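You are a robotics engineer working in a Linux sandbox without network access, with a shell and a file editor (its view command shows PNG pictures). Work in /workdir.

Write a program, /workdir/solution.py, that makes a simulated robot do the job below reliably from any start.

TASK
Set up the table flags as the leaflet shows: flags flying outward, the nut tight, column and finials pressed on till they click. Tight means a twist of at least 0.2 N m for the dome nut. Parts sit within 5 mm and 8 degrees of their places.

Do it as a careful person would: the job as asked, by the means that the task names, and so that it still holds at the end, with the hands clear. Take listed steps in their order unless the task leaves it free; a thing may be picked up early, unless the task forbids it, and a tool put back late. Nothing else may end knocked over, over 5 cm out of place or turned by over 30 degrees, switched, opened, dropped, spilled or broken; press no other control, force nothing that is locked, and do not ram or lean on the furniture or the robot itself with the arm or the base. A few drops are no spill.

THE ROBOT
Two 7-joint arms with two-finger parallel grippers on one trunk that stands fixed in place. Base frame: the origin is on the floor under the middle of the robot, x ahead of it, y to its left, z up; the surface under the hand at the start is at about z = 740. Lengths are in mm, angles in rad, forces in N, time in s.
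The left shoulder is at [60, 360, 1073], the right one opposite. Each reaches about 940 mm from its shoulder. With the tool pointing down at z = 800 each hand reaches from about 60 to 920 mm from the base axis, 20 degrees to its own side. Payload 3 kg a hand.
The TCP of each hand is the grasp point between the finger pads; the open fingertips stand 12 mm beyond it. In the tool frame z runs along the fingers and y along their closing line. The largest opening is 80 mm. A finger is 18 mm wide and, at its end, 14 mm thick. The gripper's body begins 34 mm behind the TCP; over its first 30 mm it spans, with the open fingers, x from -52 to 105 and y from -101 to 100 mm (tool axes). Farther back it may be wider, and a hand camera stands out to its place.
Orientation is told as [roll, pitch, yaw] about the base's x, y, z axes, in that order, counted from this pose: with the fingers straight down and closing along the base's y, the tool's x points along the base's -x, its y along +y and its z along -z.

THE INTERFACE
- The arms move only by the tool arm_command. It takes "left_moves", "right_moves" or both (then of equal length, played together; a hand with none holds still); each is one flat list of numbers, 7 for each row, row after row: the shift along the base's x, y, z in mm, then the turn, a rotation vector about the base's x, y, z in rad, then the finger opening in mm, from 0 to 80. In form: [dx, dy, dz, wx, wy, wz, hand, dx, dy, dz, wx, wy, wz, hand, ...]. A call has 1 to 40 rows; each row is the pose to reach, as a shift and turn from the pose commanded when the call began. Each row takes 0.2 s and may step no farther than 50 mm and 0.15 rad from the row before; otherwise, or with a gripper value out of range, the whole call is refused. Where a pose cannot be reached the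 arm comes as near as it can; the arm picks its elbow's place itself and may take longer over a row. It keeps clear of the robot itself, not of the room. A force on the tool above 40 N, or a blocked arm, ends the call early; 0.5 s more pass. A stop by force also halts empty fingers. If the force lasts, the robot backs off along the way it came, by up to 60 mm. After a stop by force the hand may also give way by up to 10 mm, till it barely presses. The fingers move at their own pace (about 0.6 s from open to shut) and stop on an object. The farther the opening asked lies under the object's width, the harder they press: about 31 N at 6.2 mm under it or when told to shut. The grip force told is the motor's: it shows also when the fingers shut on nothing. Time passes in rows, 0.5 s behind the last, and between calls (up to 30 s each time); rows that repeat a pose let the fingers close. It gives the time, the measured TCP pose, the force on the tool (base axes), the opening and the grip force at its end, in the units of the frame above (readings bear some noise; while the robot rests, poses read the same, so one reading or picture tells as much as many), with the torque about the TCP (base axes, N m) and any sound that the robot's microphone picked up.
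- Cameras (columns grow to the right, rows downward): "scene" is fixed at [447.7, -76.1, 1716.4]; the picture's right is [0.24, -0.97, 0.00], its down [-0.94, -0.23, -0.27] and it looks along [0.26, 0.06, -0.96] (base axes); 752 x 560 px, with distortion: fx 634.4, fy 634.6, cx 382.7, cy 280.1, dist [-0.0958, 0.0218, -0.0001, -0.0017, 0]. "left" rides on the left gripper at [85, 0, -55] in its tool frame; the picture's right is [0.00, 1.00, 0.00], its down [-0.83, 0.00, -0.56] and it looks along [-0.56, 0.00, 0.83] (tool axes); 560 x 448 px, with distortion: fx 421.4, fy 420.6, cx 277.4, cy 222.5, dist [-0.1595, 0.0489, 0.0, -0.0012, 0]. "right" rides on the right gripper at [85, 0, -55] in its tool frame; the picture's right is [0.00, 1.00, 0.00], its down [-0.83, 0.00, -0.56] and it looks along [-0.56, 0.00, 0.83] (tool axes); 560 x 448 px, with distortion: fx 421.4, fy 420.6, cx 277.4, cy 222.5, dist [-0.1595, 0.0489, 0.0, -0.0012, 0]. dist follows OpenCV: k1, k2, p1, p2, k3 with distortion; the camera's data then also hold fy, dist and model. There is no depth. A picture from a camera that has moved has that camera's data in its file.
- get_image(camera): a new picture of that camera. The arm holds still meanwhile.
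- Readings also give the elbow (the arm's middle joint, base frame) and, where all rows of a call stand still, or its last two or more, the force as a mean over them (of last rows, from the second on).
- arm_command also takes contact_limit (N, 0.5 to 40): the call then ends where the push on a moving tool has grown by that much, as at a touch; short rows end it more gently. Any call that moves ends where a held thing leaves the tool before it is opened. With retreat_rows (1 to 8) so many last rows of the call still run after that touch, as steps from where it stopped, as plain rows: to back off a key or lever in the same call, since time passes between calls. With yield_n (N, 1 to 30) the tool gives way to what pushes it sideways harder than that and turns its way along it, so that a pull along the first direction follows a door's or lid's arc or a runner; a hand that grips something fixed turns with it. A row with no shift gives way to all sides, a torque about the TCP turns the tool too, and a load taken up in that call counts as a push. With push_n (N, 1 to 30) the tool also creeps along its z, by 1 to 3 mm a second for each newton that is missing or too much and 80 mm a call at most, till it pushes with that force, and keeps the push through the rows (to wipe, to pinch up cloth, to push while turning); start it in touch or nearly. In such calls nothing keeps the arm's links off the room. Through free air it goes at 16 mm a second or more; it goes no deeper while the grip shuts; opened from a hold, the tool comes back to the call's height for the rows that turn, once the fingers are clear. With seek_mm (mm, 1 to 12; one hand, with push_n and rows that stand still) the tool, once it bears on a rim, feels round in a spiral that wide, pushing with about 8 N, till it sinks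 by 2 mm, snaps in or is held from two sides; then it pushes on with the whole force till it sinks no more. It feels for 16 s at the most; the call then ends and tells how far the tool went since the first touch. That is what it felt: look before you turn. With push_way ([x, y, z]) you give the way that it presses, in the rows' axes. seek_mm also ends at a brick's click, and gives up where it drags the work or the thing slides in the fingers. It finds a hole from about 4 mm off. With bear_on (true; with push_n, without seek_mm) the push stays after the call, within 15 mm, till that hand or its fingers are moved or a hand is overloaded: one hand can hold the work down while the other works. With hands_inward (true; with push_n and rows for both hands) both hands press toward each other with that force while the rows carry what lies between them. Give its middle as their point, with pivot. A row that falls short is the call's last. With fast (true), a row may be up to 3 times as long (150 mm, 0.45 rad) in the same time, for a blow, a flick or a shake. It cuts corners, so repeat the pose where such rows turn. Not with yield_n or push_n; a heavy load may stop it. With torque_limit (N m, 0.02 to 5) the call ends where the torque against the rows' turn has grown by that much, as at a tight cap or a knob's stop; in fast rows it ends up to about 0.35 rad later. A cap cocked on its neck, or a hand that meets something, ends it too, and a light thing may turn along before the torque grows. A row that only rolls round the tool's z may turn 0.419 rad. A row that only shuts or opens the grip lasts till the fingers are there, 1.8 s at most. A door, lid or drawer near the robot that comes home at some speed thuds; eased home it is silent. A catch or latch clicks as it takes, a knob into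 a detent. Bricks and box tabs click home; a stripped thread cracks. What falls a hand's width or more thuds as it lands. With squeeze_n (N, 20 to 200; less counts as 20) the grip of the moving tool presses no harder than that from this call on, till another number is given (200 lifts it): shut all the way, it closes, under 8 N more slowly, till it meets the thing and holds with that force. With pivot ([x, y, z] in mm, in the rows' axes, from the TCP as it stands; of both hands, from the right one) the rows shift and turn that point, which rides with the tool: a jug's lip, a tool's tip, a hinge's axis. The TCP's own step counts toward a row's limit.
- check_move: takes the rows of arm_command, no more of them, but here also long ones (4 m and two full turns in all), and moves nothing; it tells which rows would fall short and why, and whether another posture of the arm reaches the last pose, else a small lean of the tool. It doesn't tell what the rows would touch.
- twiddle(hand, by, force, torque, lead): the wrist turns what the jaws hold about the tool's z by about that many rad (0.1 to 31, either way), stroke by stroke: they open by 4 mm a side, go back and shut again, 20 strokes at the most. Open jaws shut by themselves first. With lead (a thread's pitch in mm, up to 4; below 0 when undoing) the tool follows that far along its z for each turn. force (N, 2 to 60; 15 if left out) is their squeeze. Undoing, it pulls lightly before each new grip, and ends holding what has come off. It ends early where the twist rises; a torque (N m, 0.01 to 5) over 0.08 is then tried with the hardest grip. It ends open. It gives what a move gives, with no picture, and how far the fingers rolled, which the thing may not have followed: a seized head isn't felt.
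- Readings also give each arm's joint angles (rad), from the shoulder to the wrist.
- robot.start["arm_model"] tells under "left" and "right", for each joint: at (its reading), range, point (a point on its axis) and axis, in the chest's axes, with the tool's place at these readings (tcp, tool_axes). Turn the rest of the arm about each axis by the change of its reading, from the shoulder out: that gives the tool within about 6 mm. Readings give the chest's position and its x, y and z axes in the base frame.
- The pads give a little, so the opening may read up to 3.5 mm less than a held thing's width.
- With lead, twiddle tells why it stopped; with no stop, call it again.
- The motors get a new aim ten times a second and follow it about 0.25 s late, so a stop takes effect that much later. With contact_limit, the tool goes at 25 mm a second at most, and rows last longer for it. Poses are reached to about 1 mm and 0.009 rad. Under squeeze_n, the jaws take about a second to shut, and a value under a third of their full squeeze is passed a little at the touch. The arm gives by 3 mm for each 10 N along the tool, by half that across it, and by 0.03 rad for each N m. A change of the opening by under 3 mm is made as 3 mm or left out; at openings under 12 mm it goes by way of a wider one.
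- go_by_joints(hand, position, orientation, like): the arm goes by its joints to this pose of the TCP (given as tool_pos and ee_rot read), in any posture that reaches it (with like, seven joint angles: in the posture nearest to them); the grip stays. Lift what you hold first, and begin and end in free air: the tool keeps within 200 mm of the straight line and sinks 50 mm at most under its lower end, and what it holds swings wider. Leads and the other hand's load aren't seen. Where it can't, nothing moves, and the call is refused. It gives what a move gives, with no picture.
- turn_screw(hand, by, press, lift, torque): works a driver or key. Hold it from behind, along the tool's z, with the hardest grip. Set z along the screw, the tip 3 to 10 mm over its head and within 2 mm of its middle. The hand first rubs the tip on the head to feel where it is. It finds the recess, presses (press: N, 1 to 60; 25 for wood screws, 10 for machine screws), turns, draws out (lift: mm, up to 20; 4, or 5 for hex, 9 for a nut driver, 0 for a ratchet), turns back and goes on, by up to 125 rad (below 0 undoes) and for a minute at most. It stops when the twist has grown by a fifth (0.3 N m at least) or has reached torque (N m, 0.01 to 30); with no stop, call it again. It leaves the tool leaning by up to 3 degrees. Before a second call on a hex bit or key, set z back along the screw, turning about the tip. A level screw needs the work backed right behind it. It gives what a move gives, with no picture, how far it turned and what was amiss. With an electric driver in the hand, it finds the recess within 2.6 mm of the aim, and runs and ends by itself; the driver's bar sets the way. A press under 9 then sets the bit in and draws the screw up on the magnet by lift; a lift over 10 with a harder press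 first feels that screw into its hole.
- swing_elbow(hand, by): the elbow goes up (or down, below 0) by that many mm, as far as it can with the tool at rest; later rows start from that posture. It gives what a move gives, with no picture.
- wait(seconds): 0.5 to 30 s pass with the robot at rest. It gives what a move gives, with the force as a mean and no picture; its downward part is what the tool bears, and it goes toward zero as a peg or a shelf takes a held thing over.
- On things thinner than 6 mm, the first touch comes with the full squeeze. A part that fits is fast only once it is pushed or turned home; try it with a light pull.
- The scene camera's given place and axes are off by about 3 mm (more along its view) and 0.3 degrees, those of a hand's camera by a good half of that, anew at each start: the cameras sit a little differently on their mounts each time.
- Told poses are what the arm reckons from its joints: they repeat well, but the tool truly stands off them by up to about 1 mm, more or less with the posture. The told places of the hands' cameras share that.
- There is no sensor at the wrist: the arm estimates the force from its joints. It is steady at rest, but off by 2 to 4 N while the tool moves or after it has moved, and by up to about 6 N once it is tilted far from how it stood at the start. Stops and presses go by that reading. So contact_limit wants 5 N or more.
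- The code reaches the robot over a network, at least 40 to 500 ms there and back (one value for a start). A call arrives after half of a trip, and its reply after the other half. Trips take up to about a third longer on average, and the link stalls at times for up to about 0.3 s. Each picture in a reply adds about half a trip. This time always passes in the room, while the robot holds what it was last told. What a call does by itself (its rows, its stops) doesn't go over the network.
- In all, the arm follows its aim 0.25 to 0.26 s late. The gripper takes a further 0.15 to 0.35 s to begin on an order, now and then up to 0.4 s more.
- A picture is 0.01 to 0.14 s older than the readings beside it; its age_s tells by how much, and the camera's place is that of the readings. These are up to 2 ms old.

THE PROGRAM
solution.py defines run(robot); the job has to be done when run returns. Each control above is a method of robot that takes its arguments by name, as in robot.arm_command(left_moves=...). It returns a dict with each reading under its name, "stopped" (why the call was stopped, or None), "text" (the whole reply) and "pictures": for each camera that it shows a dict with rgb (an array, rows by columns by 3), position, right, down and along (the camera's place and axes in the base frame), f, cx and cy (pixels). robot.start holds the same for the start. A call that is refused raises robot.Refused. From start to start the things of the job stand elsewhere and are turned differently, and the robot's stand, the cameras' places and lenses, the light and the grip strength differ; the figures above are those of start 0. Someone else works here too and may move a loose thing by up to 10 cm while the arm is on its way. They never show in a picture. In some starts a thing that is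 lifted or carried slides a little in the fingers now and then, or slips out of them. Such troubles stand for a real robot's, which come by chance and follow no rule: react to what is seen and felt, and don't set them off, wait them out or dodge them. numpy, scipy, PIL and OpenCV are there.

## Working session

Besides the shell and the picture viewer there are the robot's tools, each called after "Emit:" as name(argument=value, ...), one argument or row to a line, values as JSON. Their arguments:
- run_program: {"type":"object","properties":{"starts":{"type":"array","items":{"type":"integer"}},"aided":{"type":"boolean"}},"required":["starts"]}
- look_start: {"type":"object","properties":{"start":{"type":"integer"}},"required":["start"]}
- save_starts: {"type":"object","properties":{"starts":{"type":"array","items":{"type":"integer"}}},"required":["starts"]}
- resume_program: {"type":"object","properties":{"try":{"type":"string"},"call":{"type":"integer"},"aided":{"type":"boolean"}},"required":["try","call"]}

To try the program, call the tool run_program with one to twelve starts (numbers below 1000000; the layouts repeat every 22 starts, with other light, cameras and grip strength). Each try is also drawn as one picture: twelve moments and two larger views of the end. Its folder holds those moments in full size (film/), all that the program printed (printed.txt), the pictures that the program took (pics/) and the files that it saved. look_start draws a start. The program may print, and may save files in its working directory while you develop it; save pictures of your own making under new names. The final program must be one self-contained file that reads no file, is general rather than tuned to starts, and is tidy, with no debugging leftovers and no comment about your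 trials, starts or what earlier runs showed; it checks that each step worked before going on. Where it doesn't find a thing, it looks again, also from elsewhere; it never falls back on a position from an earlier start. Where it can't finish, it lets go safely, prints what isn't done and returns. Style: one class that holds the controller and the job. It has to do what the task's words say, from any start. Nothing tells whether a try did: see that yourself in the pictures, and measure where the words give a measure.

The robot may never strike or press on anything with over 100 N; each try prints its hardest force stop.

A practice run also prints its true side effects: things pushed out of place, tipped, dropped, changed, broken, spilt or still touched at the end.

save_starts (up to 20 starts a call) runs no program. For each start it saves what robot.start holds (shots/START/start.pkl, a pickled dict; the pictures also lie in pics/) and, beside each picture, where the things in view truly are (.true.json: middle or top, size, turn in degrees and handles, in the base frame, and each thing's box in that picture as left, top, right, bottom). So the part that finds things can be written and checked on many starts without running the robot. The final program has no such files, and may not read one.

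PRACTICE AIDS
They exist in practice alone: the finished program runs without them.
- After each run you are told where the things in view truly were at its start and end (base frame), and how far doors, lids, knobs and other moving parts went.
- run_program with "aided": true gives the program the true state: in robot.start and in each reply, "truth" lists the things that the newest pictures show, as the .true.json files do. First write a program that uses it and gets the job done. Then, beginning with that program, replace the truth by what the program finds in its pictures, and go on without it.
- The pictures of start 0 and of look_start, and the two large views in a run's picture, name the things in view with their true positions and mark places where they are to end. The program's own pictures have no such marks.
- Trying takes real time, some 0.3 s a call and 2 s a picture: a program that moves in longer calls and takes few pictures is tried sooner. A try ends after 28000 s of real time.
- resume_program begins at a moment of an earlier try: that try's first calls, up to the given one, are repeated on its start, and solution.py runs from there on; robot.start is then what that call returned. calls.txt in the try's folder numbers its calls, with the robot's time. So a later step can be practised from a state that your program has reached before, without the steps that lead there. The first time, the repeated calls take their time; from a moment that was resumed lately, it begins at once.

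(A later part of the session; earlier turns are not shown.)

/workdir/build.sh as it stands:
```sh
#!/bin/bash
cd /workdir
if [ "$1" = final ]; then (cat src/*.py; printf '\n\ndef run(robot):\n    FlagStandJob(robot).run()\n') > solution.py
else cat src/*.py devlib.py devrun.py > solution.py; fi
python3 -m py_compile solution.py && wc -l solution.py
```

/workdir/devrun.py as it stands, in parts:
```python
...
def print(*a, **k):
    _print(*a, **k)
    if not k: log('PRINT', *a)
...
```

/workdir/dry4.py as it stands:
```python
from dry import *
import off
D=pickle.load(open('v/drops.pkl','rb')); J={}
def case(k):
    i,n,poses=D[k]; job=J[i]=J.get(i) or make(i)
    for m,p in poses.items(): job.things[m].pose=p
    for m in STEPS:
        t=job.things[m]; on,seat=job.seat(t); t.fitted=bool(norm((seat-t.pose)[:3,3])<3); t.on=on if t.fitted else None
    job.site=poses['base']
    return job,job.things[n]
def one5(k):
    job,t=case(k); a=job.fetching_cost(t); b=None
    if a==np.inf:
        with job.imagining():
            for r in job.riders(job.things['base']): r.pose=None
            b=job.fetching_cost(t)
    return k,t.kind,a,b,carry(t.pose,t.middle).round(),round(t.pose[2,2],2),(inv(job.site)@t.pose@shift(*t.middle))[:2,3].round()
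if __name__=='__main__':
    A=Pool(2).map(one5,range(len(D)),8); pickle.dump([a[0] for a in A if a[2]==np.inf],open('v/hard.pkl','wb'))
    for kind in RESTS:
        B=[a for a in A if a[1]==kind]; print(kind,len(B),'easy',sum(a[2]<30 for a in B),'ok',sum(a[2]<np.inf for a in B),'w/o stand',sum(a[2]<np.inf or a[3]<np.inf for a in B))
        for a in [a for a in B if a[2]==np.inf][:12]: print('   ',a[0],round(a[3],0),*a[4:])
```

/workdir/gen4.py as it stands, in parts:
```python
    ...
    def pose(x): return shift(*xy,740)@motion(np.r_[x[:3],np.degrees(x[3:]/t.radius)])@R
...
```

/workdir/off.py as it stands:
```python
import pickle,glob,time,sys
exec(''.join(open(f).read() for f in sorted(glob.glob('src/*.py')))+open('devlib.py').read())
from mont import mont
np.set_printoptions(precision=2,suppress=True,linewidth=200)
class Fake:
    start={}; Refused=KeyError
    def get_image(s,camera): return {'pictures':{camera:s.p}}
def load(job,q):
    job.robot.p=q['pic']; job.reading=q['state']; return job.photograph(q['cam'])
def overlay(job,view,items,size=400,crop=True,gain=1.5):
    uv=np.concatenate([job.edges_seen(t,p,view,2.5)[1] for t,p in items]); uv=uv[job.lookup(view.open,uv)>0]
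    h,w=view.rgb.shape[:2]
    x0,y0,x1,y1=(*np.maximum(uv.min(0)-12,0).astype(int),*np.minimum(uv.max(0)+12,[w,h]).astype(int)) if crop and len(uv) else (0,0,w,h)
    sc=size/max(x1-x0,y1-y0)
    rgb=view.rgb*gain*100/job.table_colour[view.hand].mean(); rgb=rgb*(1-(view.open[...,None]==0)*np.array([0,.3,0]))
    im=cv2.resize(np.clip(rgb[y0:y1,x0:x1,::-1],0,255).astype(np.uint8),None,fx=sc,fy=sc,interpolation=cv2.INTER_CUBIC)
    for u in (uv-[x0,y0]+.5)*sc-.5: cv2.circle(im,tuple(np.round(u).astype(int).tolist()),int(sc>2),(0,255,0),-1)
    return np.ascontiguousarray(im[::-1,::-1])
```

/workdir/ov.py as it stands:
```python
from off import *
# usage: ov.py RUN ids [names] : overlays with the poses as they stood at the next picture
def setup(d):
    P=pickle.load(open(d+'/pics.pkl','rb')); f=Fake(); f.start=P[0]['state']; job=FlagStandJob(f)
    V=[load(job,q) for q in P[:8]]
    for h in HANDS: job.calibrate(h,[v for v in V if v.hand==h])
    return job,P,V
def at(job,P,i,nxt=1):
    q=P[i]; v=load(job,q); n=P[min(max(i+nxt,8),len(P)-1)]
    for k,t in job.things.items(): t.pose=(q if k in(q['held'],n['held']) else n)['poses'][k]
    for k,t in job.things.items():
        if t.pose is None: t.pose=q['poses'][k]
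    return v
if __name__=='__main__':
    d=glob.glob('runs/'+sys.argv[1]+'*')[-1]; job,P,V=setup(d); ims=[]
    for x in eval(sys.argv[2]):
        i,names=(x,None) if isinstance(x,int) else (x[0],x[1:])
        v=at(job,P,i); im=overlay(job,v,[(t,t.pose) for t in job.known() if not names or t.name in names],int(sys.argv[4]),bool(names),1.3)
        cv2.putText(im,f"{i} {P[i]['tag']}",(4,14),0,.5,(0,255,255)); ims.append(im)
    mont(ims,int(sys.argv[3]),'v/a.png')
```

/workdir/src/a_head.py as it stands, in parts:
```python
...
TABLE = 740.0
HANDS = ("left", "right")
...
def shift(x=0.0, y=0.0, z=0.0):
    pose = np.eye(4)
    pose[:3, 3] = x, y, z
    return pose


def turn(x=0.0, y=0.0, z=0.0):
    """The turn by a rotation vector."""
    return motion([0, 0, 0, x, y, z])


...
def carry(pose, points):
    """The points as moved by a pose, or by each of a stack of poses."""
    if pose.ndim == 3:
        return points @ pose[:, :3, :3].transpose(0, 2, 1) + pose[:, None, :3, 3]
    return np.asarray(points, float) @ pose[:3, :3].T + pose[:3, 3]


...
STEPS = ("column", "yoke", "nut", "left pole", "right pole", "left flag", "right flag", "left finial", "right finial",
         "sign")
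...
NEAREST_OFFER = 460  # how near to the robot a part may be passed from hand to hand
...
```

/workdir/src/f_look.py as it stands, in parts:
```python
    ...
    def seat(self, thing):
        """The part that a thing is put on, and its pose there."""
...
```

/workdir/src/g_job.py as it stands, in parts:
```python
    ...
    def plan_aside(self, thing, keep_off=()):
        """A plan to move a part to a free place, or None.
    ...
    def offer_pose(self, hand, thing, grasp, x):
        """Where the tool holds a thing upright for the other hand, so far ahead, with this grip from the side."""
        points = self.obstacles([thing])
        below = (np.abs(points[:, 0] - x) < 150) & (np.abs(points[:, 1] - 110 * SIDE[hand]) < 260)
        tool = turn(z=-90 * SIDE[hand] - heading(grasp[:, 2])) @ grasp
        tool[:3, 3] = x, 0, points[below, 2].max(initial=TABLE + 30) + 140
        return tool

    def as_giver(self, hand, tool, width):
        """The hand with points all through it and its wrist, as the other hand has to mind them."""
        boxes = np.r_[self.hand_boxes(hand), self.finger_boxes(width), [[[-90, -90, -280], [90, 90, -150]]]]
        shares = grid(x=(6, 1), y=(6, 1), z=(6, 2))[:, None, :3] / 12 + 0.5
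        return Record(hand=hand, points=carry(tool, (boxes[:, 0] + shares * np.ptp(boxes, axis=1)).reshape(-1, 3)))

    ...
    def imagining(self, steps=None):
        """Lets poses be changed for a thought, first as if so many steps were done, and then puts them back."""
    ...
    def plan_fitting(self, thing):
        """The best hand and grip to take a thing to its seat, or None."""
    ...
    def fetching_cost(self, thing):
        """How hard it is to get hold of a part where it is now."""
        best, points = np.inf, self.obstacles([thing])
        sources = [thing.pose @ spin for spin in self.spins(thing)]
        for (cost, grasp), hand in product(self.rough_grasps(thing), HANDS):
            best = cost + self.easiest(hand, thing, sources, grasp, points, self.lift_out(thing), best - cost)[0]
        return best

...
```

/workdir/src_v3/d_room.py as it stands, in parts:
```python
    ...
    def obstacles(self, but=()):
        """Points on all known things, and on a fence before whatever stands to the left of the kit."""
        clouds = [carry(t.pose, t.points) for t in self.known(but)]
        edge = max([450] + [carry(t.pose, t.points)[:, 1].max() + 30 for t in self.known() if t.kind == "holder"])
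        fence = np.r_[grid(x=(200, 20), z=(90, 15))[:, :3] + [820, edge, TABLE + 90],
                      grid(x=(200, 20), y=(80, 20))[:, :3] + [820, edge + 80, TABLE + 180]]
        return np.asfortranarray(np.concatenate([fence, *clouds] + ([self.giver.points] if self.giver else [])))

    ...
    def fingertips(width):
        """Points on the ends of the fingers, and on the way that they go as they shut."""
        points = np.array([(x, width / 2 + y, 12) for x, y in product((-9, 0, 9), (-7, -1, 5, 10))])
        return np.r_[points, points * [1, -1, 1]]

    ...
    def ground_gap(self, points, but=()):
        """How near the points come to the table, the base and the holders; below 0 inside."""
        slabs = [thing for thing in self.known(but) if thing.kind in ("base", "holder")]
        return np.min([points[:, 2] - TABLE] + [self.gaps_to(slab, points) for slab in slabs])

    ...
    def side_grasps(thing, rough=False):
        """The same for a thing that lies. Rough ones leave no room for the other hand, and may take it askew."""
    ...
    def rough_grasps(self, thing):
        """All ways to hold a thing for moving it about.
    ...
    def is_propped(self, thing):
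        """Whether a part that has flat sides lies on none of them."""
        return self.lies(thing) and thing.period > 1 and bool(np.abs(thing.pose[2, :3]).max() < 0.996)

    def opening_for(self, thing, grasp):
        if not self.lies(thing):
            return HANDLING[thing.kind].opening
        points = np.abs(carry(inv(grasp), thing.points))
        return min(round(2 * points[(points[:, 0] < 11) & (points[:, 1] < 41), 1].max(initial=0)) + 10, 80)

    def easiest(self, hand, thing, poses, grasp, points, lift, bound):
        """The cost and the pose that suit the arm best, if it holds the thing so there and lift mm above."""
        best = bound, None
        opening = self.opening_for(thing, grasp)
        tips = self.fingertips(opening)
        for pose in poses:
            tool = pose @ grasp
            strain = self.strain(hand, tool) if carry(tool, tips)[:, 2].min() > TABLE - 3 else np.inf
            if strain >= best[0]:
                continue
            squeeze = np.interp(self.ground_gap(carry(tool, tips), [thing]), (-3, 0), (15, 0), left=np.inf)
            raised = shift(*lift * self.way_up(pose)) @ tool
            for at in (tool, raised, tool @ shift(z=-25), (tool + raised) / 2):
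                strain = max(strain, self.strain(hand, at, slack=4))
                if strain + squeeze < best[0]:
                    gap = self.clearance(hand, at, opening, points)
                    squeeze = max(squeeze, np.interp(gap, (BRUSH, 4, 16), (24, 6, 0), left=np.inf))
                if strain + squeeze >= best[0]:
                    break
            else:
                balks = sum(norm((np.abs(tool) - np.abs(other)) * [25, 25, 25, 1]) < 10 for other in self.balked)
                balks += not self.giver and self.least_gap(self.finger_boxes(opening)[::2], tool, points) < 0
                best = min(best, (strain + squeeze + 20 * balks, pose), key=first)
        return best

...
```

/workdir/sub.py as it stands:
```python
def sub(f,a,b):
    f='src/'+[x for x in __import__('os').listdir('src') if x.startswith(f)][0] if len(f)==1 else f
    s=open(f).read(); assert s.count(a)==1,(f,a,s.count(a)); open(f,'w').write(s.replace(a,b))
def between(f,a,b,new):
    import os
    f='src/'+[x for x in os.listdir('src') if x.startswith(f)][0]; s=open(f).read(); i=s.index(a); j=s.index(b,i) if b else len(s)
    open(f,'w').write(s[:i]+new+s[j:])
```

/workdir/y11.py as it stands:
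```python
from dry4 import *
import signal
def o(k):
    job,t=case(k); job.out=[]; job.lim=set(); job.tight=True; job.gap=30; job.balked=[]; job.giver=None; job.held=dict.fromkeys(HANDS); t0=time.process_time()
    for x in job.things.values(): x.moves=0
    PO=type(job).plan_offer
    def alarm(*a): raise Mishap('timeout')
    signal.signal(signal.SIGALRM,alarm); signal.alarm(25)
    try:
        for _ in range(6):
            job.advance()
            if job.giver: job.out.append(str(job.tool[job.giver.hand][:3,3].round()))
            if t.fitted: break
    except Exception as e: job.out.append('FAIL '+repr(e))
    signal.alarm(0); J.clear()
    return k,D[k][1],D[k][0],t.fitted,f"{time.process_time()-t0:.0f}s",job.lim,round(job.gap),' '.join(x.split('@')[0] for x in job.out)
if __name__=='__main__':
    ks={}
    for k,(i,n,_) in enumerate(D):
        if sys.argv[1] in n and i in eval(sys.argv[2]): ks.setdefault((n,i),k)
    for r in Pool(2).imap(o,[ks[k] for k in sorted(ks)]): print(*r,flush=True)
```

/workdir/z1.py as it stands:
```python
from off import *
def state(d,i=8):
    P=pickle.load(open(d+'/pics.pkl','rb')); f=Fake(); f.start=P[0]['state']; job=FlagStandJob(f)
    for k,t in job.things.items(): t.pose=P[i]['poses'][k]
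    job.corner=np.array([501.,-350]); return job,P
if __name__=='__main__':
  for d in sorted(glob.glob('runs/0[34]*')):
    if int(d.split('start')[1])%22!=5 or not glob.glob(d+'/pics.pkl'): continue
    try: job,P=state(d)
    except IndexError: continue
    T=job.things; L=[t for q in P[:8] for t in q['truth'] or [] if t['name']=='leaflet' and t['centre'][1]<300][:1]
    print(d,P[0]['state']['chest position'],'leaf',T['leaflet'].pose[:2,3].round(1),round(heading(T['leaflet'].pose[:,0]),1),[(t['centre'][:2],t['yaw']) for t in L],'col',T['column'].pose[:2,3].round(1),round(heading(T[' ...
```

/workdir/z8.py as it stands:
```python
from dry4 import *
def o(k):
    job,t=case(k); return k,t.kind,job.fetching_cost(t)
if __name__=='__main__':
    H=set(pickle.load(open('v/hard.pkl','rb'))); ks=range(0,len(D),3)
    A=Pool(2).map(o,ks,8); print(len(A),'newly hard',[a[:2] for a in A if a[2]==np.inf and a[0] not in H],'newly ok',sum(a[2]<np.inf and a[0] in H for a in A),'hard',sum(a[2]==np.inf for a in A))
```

```bash
cd /workdir && for s in 222 241 119 110 113; do echo == $s; grep -E "PRINT|DROP|out of reach|hold_out|set_aside|move_stand|lay_down|withdraw|left the tool|force on the tool was|blocked" runs/055_start$s/log.txt | cut -c1-170; grep -B1 "withdraw" runs/055_start$s/log.txt | grep set_fingers | cut -c1-150; done
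```

```text
== 222
DROPS {'right flag': 106.0261972919286}
PRINT the base is not where it was
DROP right flag [ 708.1 -271.   934.7]
PRINT the right flag slipped out of the fingers
[354 p66 t858] hold_out(right flag)
[354 p66 t858] set_aside(right flag)
   ! 363 ['heard: thud', 'stopped in row 27 (right hand): the held thing left the tool; the commanded pose is now the measured one']
PRINT the right flag slipped out of the fingers
[401 p78 t1035] hold_out(right flag)
[418 p82 t1104] withdraw(left)
PRINT Not done: the left finial is not fitted, the right finial is not fitted, the sign is not fitted
    [417 p82 t1102] set_fingers(left, 80) -> None  [-1.9, 1.3, -0.2] 0.23 79.9 0.1 [ 525.    -0.4 1055.2]
== 241
DROPS {'left flag': 88.22370602869887}
[25 p8 t61] set_aside(yoke)
[46 p11 t140] set_aside(nut)
PRINT the nut has slid in the fingers
[180 p33 t414] set_aside(nut)
DROP left flag [670.2 260.9 924.6]
PRINT the left flag slipped out of the fingers
PRINT Not done: the left finial is not fitted, the right finial is not fitted, the sign is not fitted
== 119
DROPS {'right flag': 29.796732975322556}
[25 p8 t54] set_aside(yoke)
DROP right flag [ 756.4 -242.   870.7]
PRINT the right flag slipped out of the fingers
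[333 p60 t711] hold_out(right flag)
[333 p60 t711] set_aside(right flag)
[346 p63 t768] hold_out(right flag)
[367 p67 t829] withdraw(right)
PRINT Not done: the left finial is not fitted, the right finial is not fitted, the sign is not fitted
    [366 p67 t828] set_fingers(right, 80) -> None  [-0.6, 1.2, -0.3] 0.04 80.0 0.1 [525.1   0.1 912. ]
== 110
DROPS {'left flag': 25.493943306619926}
DROP left flag [765.1 150.3 871.8]
PRINT the left flag slipped out of the fingers
PRINT Not done: the left finial is not fitted, the right finial is not fitted, the sign is not fitted
== 113
DROPS {'left flag': 204.48753095063825}
[25 p8 t54] set_aside(yoke)
   ! 58 ['stopped in row 13 (left hand): the held thing left the tool; the commanded pose is now the measured one']
PRINT the base slipped out of the fingers
DROP left flag [ 751.7  265.3 1005. ]
PRINT the left flag slipped out of the fingers
[372 p66 t796] hold_out(left flag)
[372 p66 t796] set_aside(left flag)
[390 p69 t869] hold_out(left flag)
[411 p73 t925] withdraw(left)
PRINT Not done: the left finial is not fitted, the right finial is not fitted, the sign is not fitted
    [410 p73 t923] set_fingers(left, 80) -> None  [-3.8, 2.4, -0.2] 0.28 80.0 0.0 [487.4   0.4 910.5]
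```

```bash
cd /workdir && export OMP_NUM_THREADS=1 OPENBLAS_NUM_THREADS=1 && grep -A9 "hold_out(left flag" runs/055_start122/log.txt | grep -E "pick|feel|move_stand" | cut -c1-200; python ov.py 055_start122 "[52,53,54,55,66,67]" 3 560
```

```text
[307 p54 t672] pick(left flag, plan(left,19.5,tilt 90))
    [309 p55 t699] feel(left, [672.5  67.7 789. ]/21, 10, 4) -> False  [0.6, -0.3, 1.2] 0.02 79.6 0.1 [672.8  67.7 789.6]
    [311 p56 t702] feel(left, [681.5  61.9 772.2]/21, 10, 4) -> True  [-0.4, 0.0, 1.1] 0.04 79.6 0.1 [680.4  63.1 775.2]
[344 p65 t801] pick(left flag, plan(left,22.5,tilt 90))
    [350 p66 t829] feel(left, [651.9  63.4 788.2]/-176, 10, 4) -> False  [0.3, -1.5, -1.2] -0.04 79.6 0.1 [651.7  64.1 788.5]
    [352 p67 t831] feel(left, [647.4  54.5 770.7]/-176, 10, 4) -> True  [-0.2, 1.3, 0.3] 0.08 79.6 0.3 [648.3  56.3 775. ]
[380 p76 t926] pick(left flag, plan(left,24.8,tilt 90))
    [385 p77 t974] feel(left, [638.   60.5 787.5]/21, 10, 4) -> False  [-0.3, -0.3, -0.9] 0.05 79.6 0.1 [637.9  59.7 787.4]
    [387 p78 t976] feel(left, [647.2  54.6 770.6]/21, 10, 4) -> True  [0.9, -0.3, -0.5] 0.06 79.6 0.1 [645.4  55.9 775.4]
[414 p87 t1072] pick(left flag, plan(left,25.4,tilt 90))
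    [419 p88 t1104] feel(left, [682.8  69.5 789.4]/-173, 10, 4) -> False  [0.4, -0.6, -1.3] 0.07 79.6 0.1 [683.2  69.8 790.4]
    [421 p89 t1106] feel(left, [681.5  61.2 771.2]/-172, 10, 4) -> True  [0.4, -1.6, 0.9] 0.13 79.6 0.0 [681.8  62.6 774. ]
[450 p98 t1197] pick(left flag, plan(left,40.8,tilt 90))
    [455 p99 t1236] feel(left, [672.7  67.9 789. ]/21, 10, 4) -> False  [-0.8, -0.8, -0.8] 0.14 79.6 0.1 [672.6  67.9 788.5]
    [457 p100 t1238] feel(left, [681.7  61.9 772.2]/21, 10, 4) -> True  [-2.4, -2.9, 0.1] 0.31 79.6 0.0 [680.6  62.8 774.7]
```

View /workdir/v/a.png

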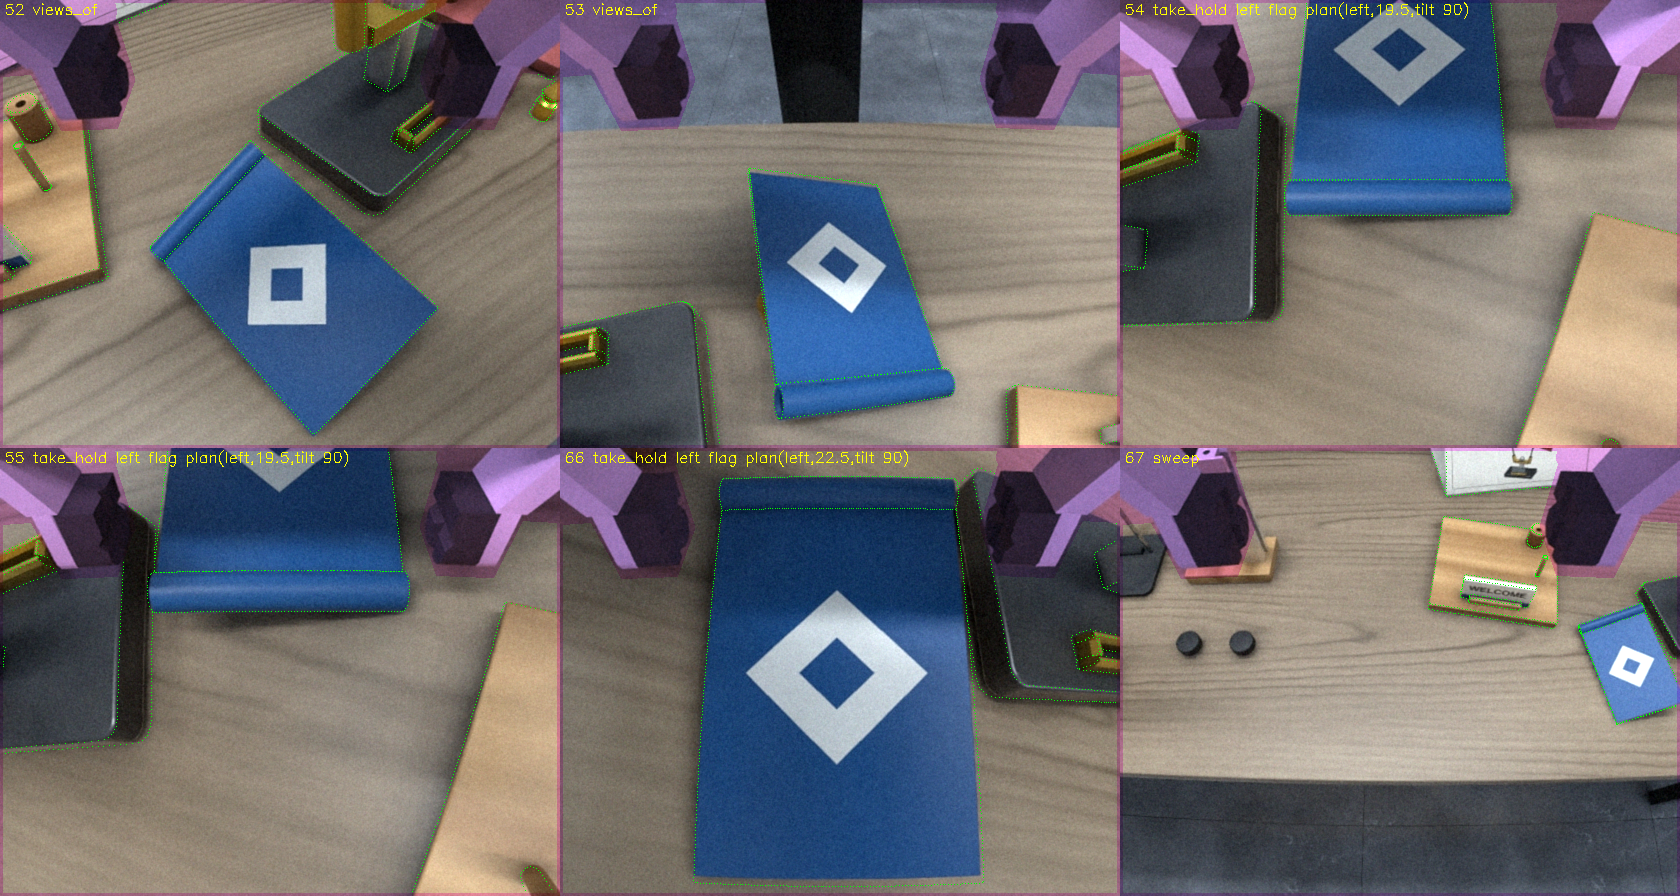

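```bash
cd /workdir && export OMP_NUM_THREADS=1 OPENBLAS_NUM_THREADS=1 && cat > y12.py <<'E'
from z1 import *
job,P=state('runs/055_start122',54); T=job.things; job.corner=np.array([502,-450.])
for n in STEPS[:5]: T[n].fitted=True; T[n].on=job.seat(T[n])[0]
job.site=T['base'].pose; job.tight=True
f=T['left flag']; print(f.pose, T['left finial'].pose)
def show(p):
    tool=p.source@p.grasp; tips=carry(tool,job.fingertips(80)); print(round(p.cost,1),p.hand,tool[:3,3],tool[:3,2],'tips low',tips[:,2].min().round(1),'gap',job.ground_gap(tips).round(1))
    pad=carry(inv(f.pose)@tool,[[x,y,12] for y in (-37.5,37.5) for x in (-9,9)]); print('   pad corners depth',(pad[:,1]*-np.sign(f.pose[2,1])).round(1),'z',carry(tool,[[x,y,12] for y in (-37.5,37.5) for x in (-9,9)])[:,2].round(1))
    return tool
for _ in range(3):
    t0=time.time(); p=job.plan_aside(f); job.balked.append(show(p)); print(time.time()-t0)
job.balked=[]; pts=job.obstacles([f]); R=[]
for (c,g),h in product(job.rough_grasps(f),HANDS):
    e,s=job.easiest(h,f,[f.pose],g,pts,46,np.inf)
    if s is not None: R.append(Record(cost=c+e,hand=h,source=s,grasp=g))
print(len(R))
for p in sorted(R,key=lambda p:p.cost)[:14]: show(p)
E
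timeout 200 python y12.py
```

```text
[[ -0.98   0.13   0.18 677.12]
 [ -0.21  -0.39  -0.9   90.71]
 [ -0.04  -0.91   0.4  746.53]
 [  0.     0.     0.     1.  ]] None
19.5 left [681.45  61.3  772.16] [ 0.45 -0.29 -0.84] tips low 738.7 gap -1.3
   pad corners depth [ 2.8 -3.3  2.8 -3.3] z [743.7 750.1 774.  780.4]
0.5727443695068359
22.5 left [648.95  54.25 770.68] [-0.22 -0.44 -0.87] tips low 737.6 gap -2.4
   pad corners depth [ 2.8 -3.3  2.8 -3.3] z [772.9 777.8 742.6 747.5]
0.5292534828186035
24.4 left [647.28  53.89 770.6 ] [ 0.45 -0.29 -0.84] tips low 737.1 gap -2.9
   pad corners depth [ 2.8 -3.3  2.8 -3.3] z [742.2 748.5 772.4 778.8]
0.7525546550750732
74
16.1 left [681.45  61.3  772.16] [ 0.45 -0.29 -0.84] tips low 738.7 gap -1.3
   pad corners depth [-3.3  2.8 -3.3  2.8] z [780.4 774.  750.1 743.7]
16.3 left [615.18  42.49 764.65] [ 0.09 -0.23 -0.97] tips low 740.3 gap 0.3
   pad corners depth [12.3 12.3 -0.1 -0.1] z [762.7 761.9 744.2 743.4]
16.4 right [615.18  42.49 764.65] [ 0.09 -0.23 -0.97] tips low 740.3 gap 0.3
   pad corners depth [12.3 12.3 -0.1 -0.1] z [762.7 761.9 744.2 743.4]
17.0 right [614.41  42.95 765.21] [-0.07 -0.26 -0.96] tips low 740.3 gap 0.3
   pad corners depth [12.9  9.7  0.6 -2.6] z [761.9 763.9 743.4 745.5]
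17.1 left [649.77  50.58 765.83] [ 0.26 -0.19 -0.95] tips low 740.3 gap 0.3
   pad corners depth [10.7 13.9 -1.7  1.4] z [765.5 761.9 747.  743.4]
17.2 left [681.45  61.3  772.16] [ 0.45 -0.29 -0.84] tips low 738.7 gap -1.3
   pad corners depth [ 2.8 -3.3  2.8 -3.3] z [743.7 750.1 774.  780.4]
17.3 left [614.41  42.95 765.21] [-0.07 -0.26 -0.96] tips low 740.3 gap 0.3
   pad corners depth [12.9  9.7  0.6 -2.6] z [761.9 763.9 743.4 745.5]
17.4 left [615.18  42.49 764.65] [ 0.09 -0.23 -0.97] tips low 740.3 gap 0.3
   pad corners depth [-0.1 -0.1 12.3 12.3] z [743.4 744.2 761.9 762.7]
17.9 right [649.77  50.58 765.83] [ 0.26 -0.19 -0.95] tips low 740.3 gap 0.3
   pad corners depth [10.7 13.9 -1.7  1.4] z [765.5 761.9 747.  743.4]
17.9 right [615.18  42.49 764.65] [ 0.09 -0.23 -0.97] tips low 740.3 gap 0.3
   pad corners depth [-0.1 -0.1 12.3 12.3] z [743.4 744.2 761.9 762.7]
18.1 left [649.77  50.58 765.83] [ 0.26 -0.19 -0.95] tips low 740.3 gap 0.3
   pad corners depth [ 1.4 -1.7 13.9 10.7] z [743.4 747.  761.9 765.5]
18.3 left [615.6   43.17 765.83] [ 0.26 -0.19 -0.95] tips low 740.3 gap 0.3
   pad corners depth [ 9.3 12.4 -3.2 -0. ] z [765.5 761.9 747.  743.4]
18.4 right [614.41  42.95 765.21] [-0.07 -0.26 -0.96] tips low 740.3 gap 0.3
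   pad corners depth [-2.6  0.6  9.7 12.9] z [745.5 743.4 763.9 761.9]
18.4 left [614.41  42.95 765.21] [-0.07 -0.26 -0.96] tips low 740.3 gap 0.3
   pad corners depth [-2.6  0.6  9.7 12.9] z [745.5 743.4 763.9 761.9]
```

```bash
cd /workdir && export OMP_NUM_THREADS=1 OPENBLAS_NUM_THREADS=1 MALLOC_TRIM_THRESHOLD_=1000000000 MALLOC_MMAP_THRESHOLD_=1000000000 && timeout 120 python z8.py && python - <<'E'
from sub import *
sub('d','(-7, -1, 5, 10)','(-7, 0, 7, 14)')
E
timeout 120 python z8.py; timeout 60 python y12.py | head -14; cat z7.py | head -30
```

```text
160 newly hard [(210, 'finial'), (453, 'finial')] newly ok 3 hard 15
160 newly hard [(210, 'finial'), (213, 'finial'), (453, 'finial')] newly ok 3 hard 16
[[ -0.98   0.13   0.18 677.12]
 [ -0.21  -0.39  -0.9   90.71]
 [ -0.04  -0.91   0.4  746.53]
 [  0.     0.     0.     1.  ]] None
25.3 left [682.85  61.17 771.25] [-0.05 -0.42 -0.91] tips low 737.5 gap -2.5
   pad corners depth [ 2.9 -0.2  2.9 -0.2] z [774.4 776.5 744.2 746.3]
0.4859187602996826
27.6 left [681.45  61.3  772.16] [ 0.45 -0.29 -0.84] tips low 737.1 gap -2.9
   pad corners depth [ 2.8 -3.3  2.8 -3.3] z [743.7 750.1 774.  780.4]
0.5286049842834473
45.3 left [682.85  61.17 771.25] [-0.05 -0.42 -0.91] tips low 737.5 gap -2.5
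   pad corners depth [ 2.9 -0.2  2.9 -0.2] z [774.4 776.5 744.2 746.3]
0.564464807510376
61
from ov import *
job,P,V=setup('runs/051_start10')
for k,t in job.things.items(): t.pose=P[69]['poses'][k]
job.measure_table(V); S=job.things['sign']; L=job.things['leaflet']; false=S.pose; S.pose=None
vs=[load(job,q) for q in P[61:69]]
true=shift(598,331,740)@turn(z=160)
print('false',job.judge(S,false,vs),false[2,:3],carry(inv(L.pose)@false,S.middle),'true',job.settle(S,vs,true)[0])
for s,p in sorted(job.search_fallen(S,vs,around=shift(594,314,743),reach=200),key=first)[-4:]: print(round(s,2),carry(p,S.middle),p[2,:3])
sv=job.facing(S,true,vs); print([round(job.judge(S,job.settle(S,vs,true)[1],[v]),2) for v in sv],[round(job.edge_scores(S,job.settle(S,vs,true)[1],[v])[0],2) for v in sv])
```

```bash
cd /workdir && export OMP_NUM_THREADS=1 OPENBLAS_NUM_THREADS=1 MALLOC_TRIM_THRESHOLD_=1000000000 MALLOC_MMAP_THRESHOLD_=1000000000 && python - <<'E'
from sub import *
sub('d','(-7, 0, 7, 14)','(-7, -1, 5, 10)')
sub('d','''        tips = self.fingertips(opening)
        for pose in poses:
            tool = pose @ grasp
            strain = self.strain(hand, tool) if carry(tool, tips)[:, 2].min() > TABLE - 3 else np.inf
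''','''        tips = self.fingertips(opening)
        floor = TABLE - (0 if self.balked and self.is_propped(thing) else 3)
        for pose in poses:
            tool = pose @ grasp
            strain = self.strain(hand, tool) if carry(tool, tips)[:, 2].min() > floor else np.inf
''')
E
timeout 100 python y12.py | head -14; grep -h -E "PRINT|pick\((sign|.* flag)" runs/052_*/log.txt | cut -c1-120 | head -60
```

```text
[[ -0.98   0.13   0.18 677.12]
 [ -0.21  -0.39  -0.9   90.71]
 [ -0.04  -0.91   0.4  746.53]
 [  0.     0.     0.     1.  ]] None
19.5 left [681.45  61.3  772.16] [ 0.45 -0.29 -0.84] tips low 738.7 gap -1.3
   pad corners depth [ 2.8 -3.3  2.8 -3.3] z [743.7 750.1 774.  780.4]
0.519066333770752
17.3 left [615.18  42.49 764.65] [ 0.09 -0.23 -0.97] tips low 740.3 gap 0.3
   pad corners depth [12.3 12.3 -0.1 -0.1] z [762.7 761.9 744.2 743.4]
1.4835450649261475
18.1 left [649.77  50.58 765.83] [ 0.26 -0.19 -0.95] tips low 740.3 gap 0.3
   pad corners depth [10.7 13.9 -1.7  1.4] z [765.5 761.9 747.  743.4]
1.4622159004211426
74
[25 p8 t55] pick(sign, plan(left,37.7,tilt 0))
PRINT the sign was propped
PRINT Not done: the column is not fitted, the yoke is not fitted, the nut is not fitted, the left pole is not fitted, th
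[26 p8 t66] pick(sign, plan(left,66.9,tilt 10))
PRINT the sign was propped
[83 p20 t296] pick(sign, plan(right,45.5,tilt 83))
PRINT the fingers missed the sign
PRINT Not done: the column is not fitted, the yoke is not fitted, the nut is not fitted, the left pole is not fitted, th
[25 p8 t60] pick(sign, None)
PRINT FAILED AttributeError("'NoneType' object has no attribute 'hand'")
[25 p8 t60] pick(sign, False)
PRINT FAILED AttributeError("'numpy.bool' object has no attribute 'hand'")
[25 p8 t60] pick(sign, plan(left,51.9,tilt 10))
PRINT the sign was propped
[78 p20 t263] pick(sign, plan(left,53.5,tilt 83))
PRINT the hand touched something on its way to the sign
[107 p30 t350] pick(sign, plan(left,55.0,tilt 83))
PRINT Not done: the column is not fitted, the yoke is not fitted, the nut is not fitted, the left pole is not fitted, th
[25 p8 t56] pick(sign, plan(left,42.9,tilt 0))
PRINT the sign was propped
[78 p20 t247] pick(sign, plan(left,30.5,tilt 90))
PRINT the hand touched something on its way to the sign
[115 p30 t366] pick(sign, plan(left,51.0,tilt 90))
PRINT the hand touched something on its way to the sign
[151 p40 t487] pick(sign, plan(left,57.3,tilt 86))
PRINT the fingers missed the sign
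PRINT Not done: the column is not fitted, the yoke is not fitted, the nut is not fitted, the left pole is not fitted, th
```

```bash
cd /workdir && export OMP_NUM_THREADS=1 OPENBLAS_NUM_THREADS=1 MALLOC_TRIM_THRESHOLD_=1000000000 MALLOC_MMAP_THRESHOLD_=1000000000 && sed -i 's/signal.alarm(25)/signal.alarm(150)/' y11.py && timeout 170 python y11.py sign "(13,20)"; timeout 100 python y11.py pole "(0,2,5,9)"; timeout 60 python y11.py nut "(0,2,5,9)"
```

```text
300 sign 13 False 149s set() 30 FAIL RuntimeError('timeout')
454 sign 20 False 149s set() 30 FAIL RuntimeError('timeout')
6 left pole 0 True 3s {1, 3} 30 lpol:L16/90>585,-185 lpol:R1/90 [557.   0. 928.] lpol:L1/0g16.2
46 left pole 2 True 3s {1, 3} 19 lpol:R26/100>615,230 lpol:L18/95 [607.   0. 983.] lpol:R6/20g24.2
110 left pole 5 True 3s set() 26 lpol:L14/80>585,40 lpol:R7/90 [555.   0. 983.] lpol:L1/0g16.2
202 left pole 9 True 3s {1, 3} 30 lpol:L21/81>615,145 lpol:L14/80 [607.   0. 983.] lpol:R9/20g16.7
8 right pole 0 True 4s {1, 3} 15 rpol:R27/90>585,-185 rpol:R1/90 [557.   0. 928.] rpol:L11/30g18.7
48 right pole 2 True 3s set() 30 rpol:R12/90>615,215 rpol:L19/90 [ 607.    0. 1134.] rpol:R3/0g16.2
114 right pole 5 True 3s set() 30 rpol:R29/100>600,-305 rpol:R1/90 [ 555.    0. 1134.] rpol:L11/40g19.2
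204 right pole 9 True 4s set() 22 rpol:R30/97>615,100 rpol:R25/95 [ 607.    0. 1134.] rpol:L8/20g24.2
4 nut 0 True 1s set() 10 nut:R12/0
44 nut 2 True 52s set() 30 nut:R16/100>635,-255 nut:R5/100 [607.   0. 983.] nut:L16/0g2.0 nut:L8/0
108 nut 5 True 17s set() 20 nut:R24/25>570,-210 nut:R4/0
```

```bash
cd /workdir && export OMP_NUM_THREADS=1 OPENBLAS_NUM_THREADS=1 MALLOC_TRIM_THRESHOLD_=1000000000 MALLOC_MMAP_THRESHOLD_=1000000000 && cat > y13.py <<'E'
from dry4 import *
def o(k):
    self,thing=case(k); res=[f"fetch {self.fetching_cost(thing):.0f}"]
    thing.pose=shift(700,0,750)@turn(x=90)
    for x in np.arange(self.corner[0]+55,NEAREST_OFFER,-40)[:2]:
      for hand in HANDS:
        best=np.inf
        for cost,grasp in self.side_grasps(thing):
            offer=self.offer_pose(hand,thing,grasp,x)
            if offer[0,0]>=.5 or cost<4: continue
            with self.imagining():
                self.giver=self.as_giver(hand,offer,self.opening_for(thing,grasp)-4); thing.pose=offer@inv(grasp)
                p=self.plan_fitting(thing)
            if p: best=min(best,p.cost)
        res.append(f"{best:3.0f}/{offer[2,3]:4.0f}")
      res.append(f'@{x:.0f} |')
    return k,D[k][1],D[k][0],' '.join(res)
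if __name__=='__main__':
    ks={}
    for k,(i,n,_) in enumerate(D):
        if n=='sign': ks.setdefault((n,i),k)
    for r in Pool(2).imap(o,[ks[k] for k in sorted(ks)]): print(*r,flush=True)
E
timeout 100 python y13.py
```

```text
18 sign 0 fetch 13  34/ 910  35/ 910 @557 |  34/ 910  35/ 910 @517 |
38 sign 1 fetch 5  34/ 926  35/ 910 @553 |  34/ 910  35/ 910 @513 |
58 sign 2 fetch 10  39/1153  40/1153 @607 |  34/1087  34/1153 @567 |
80 sign 3 fetch 7  45/1153  39/1153 @605 |  40/1145  34/1145 @565 |
100 sign 4 fetch 2  37/1153  33/1153 @553 |  36/ 910  32/ 910 @513 |
124 sign 5 fetch 10  34/1153  37/1153 @555 |  32/1108  35/1108 @515 |
144 sign 6 fetch inf  35/ 926  35/ 926 @557 |  35/ 926  35/ 926 @517 |
168 sign 7 fetch 28  35/ 910  34/ 910 @557 |  35/ 910  34/ 910 @517 |
192 sign 8 fetch 18  36/1153  36/1153 @557 |  34/ 910  35/1106 @517 |
214 sign 9 fetch 5  39/1153  41/1153 @607 |  36/1153  38/1153 @567 |
234 sign 10 fetch 15  37/1153  34/1153 @555 |  35/ 910  32/ 910 @515 |
256 sign 11 fetch inf  36/ 926  34/ 910 @555 |  36/ 910  34/ 910 @515 |
278 sign 12 fetch 8  34/1153  37/1153 @557 |  32/ 910  36/ 910 @517 |
300 sign 13 fetch 64  37/1153  34/1153 @555 |  35/1105  32/1105 @515 |
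324 sign 14 fetch 11  34/ 910  35/ 910 @555 |  34/ 910  35/ 910 @515 |
346 sign 15 fetch 12  36/1153  37/1153 @557 |  34/ 910  35/ 926 @517 |
368 sign 16 fetch 7  36/1153  36/1153 @555 |  34/ 910  34/ 910 @515 |
390 sign 17 fetch inf  36/1146  37/1153 @559 |  34/ 910  35/1108 @519 |
412 sign 18 fetch 22  37/1153  34/1153 @557 |  35/1153  32/1153 @517 |
432 sign 19 fetch 22  34/ 910  35/ 910 @557 |  34/ 910  35/ 910 @517 |
454 sign 20 fetch inf  34/1153  37/1153 @557 |  32/1109  35/1109 @517 |
478 sign 21 fetch 34  36/1153  36/1153 @557 |  34/ 926  34/ 926 @517 |
```

```bash
cd /workdir && ./build.sh final && cp solution.py final_v4.py && rm -rf src_v4 && cp -r src src_v4 && diff final_v3.py final_v4.py; awk 'length>120' solution.py | wc -l; python -m pyflakes solution.py 2>/dev/null; grep -n -E "open\(|pickle|truth|import " solution.py
```

```text
2169 solution.py
183a184
> NEAREST_OFFER = 460  # how near to the robot a part may be passed from hand to hand
577c578
<         """The best score and pose within a wide reach along and about the axes of the frame, from coarse views on."""
---
>         """The best scores and poses in a wide reach along and about the axes of the frame, from coarse views on."""
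590c591
<         return max(found, key=first)
---
>         return found
657c658
<             score, pose = self.hunt(thing, pose, views, shift(*carry(pose, thing.middle)), reach, times, 4)
---
>             score, pose = best_of(self.hunt(thing, pose, views, shift(*carry(pose, thing.middle)), reach, times, 4))
973a975
>         floor = TABLE - (0 if self.balked and self.is_propped(thing) else 3)
976c978
<             strain = self.strain(hand, tool) if carry(tool, tips)[:, 2].min() > TABLE - 3 else np.inf
---
>             strain = self.strain(hand, tool) if carry(tool, tips)[:, 2].min() > floor else np.inf
1064c1066
<         if width < 2.5 or "left the tool" in str(self.reading["stopped"]):
---
>         if width < 2.5:
1065a1068,1071
>         if "left the tool" in str(self.reading["stopped"]):
>             self.gripped[hand], thing.tries = 0, 5
>             self.send(hand, [self.tool[hand]] * 4)  # the fingers shut, unless they have caught it again
>             raise Mishap(f"the {thing.name} has turned in the fingers")
1239,1240c1245,1246
<         swivel = 8 if thing.kind == "flag" else 0.01
<         sag = np.clip(carry(inv(frame) @ firm, thing.middle)[0], -16, 16)
---
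>         swivel, droop = (8, 7) if thing.kind == "flag" else (0.01, 16)
>         sag = np.clip(carry(inv(frame) @ firm, thing.middle)[0], -droop, droop)
1242c1248,1250
<         score, slid = self.hunt(thing, sunk, views, frame, (0.8, 0.1, 10, 0.2, 10 + abs(sag) / 2, swivel), 3)
---
>         found = self.hunt(thing, sunk, views, frame, (0.8, 0.1, 10, 0.2, 10 + abs(sag) / 2, swivel), 3)
>         between_pads = carry(tool, grid(x=(9, 3), z=(9, 3))[:, :3] + 3 * UP)
>         score, slid = best_of(hit for hit in found if self.least_gap(thing.boxes, hit[1], between_pads) < 0)
1601,1603c1609,1611
<     def offer_pose(self, hand, thing, grasp):
<         """Where the tool holds a thing upright for the other hand, if it has this grip on it from the side."""
<         points, x = self.obstacles([thing]), self.corner[0] + 55
---
>     def offer_pose(self, hand, thing, grasp, x):
>         """Where the tool holds a thing upright for the other hand, so far ahead, with this grip from the side."""
>         points = self.obstacles([thing])
1622,1626c1630,1636
<             offer = self.offer_pose(hand, thing, grasp)
<             if source is not None and offer[0, 0] < 0.5:
<                 plans.append(Record(cost=cost + taking, hand=hand, grasp=grasp, source=source, offer=offer))
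<         for plan in sorted(plans, key=lambda plan: plan.cost):
<             if plan.cost < best[0] - 15:
---
>             for x in np.arange(self.corner[0] + 55, NEAREST_OFFER, -40):
>                 offer, risk = self.offer_pose(hand, thing, grasp, x), (self.corner[0] + 55 - x) / 3
>                 if source is not None and offer[0, 0] < 0.5:
>                     plans.append((cost + taking + risk,
>                                   Record(cost=cost + taking, hand=hand, grasp=grasp, source=source, offer=offer)))
>         for cost, plan in sorted(plans, key=first):
>             if cost < best[0] - 15:
1633c1643
<                     best = min(best, (plan.cost + passing.cost, plan), key=first)
---
>                     best = min(best, (cost + passing.cost, plan), key=first)
1891a1902,1903
>         if norm((inv(seat) @ thing.pose)[:2, 3]) > 5:
>             raise Mishap(f"the {hand} arm fell short")
0
6:from collections import Counter
7:from contextlib import contextmanager
8:from functools import partial
9:from itertools import product
10:from types import SimpleNamespace as Record
12:import cv2
13:import numpy as np
14:from numpy.linalg import inv, norm
15:from scipy.spatial import KDTree
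16:from scipy.spatial.distance import cdist
17:from scipy.spatial.transform import Rotation
```

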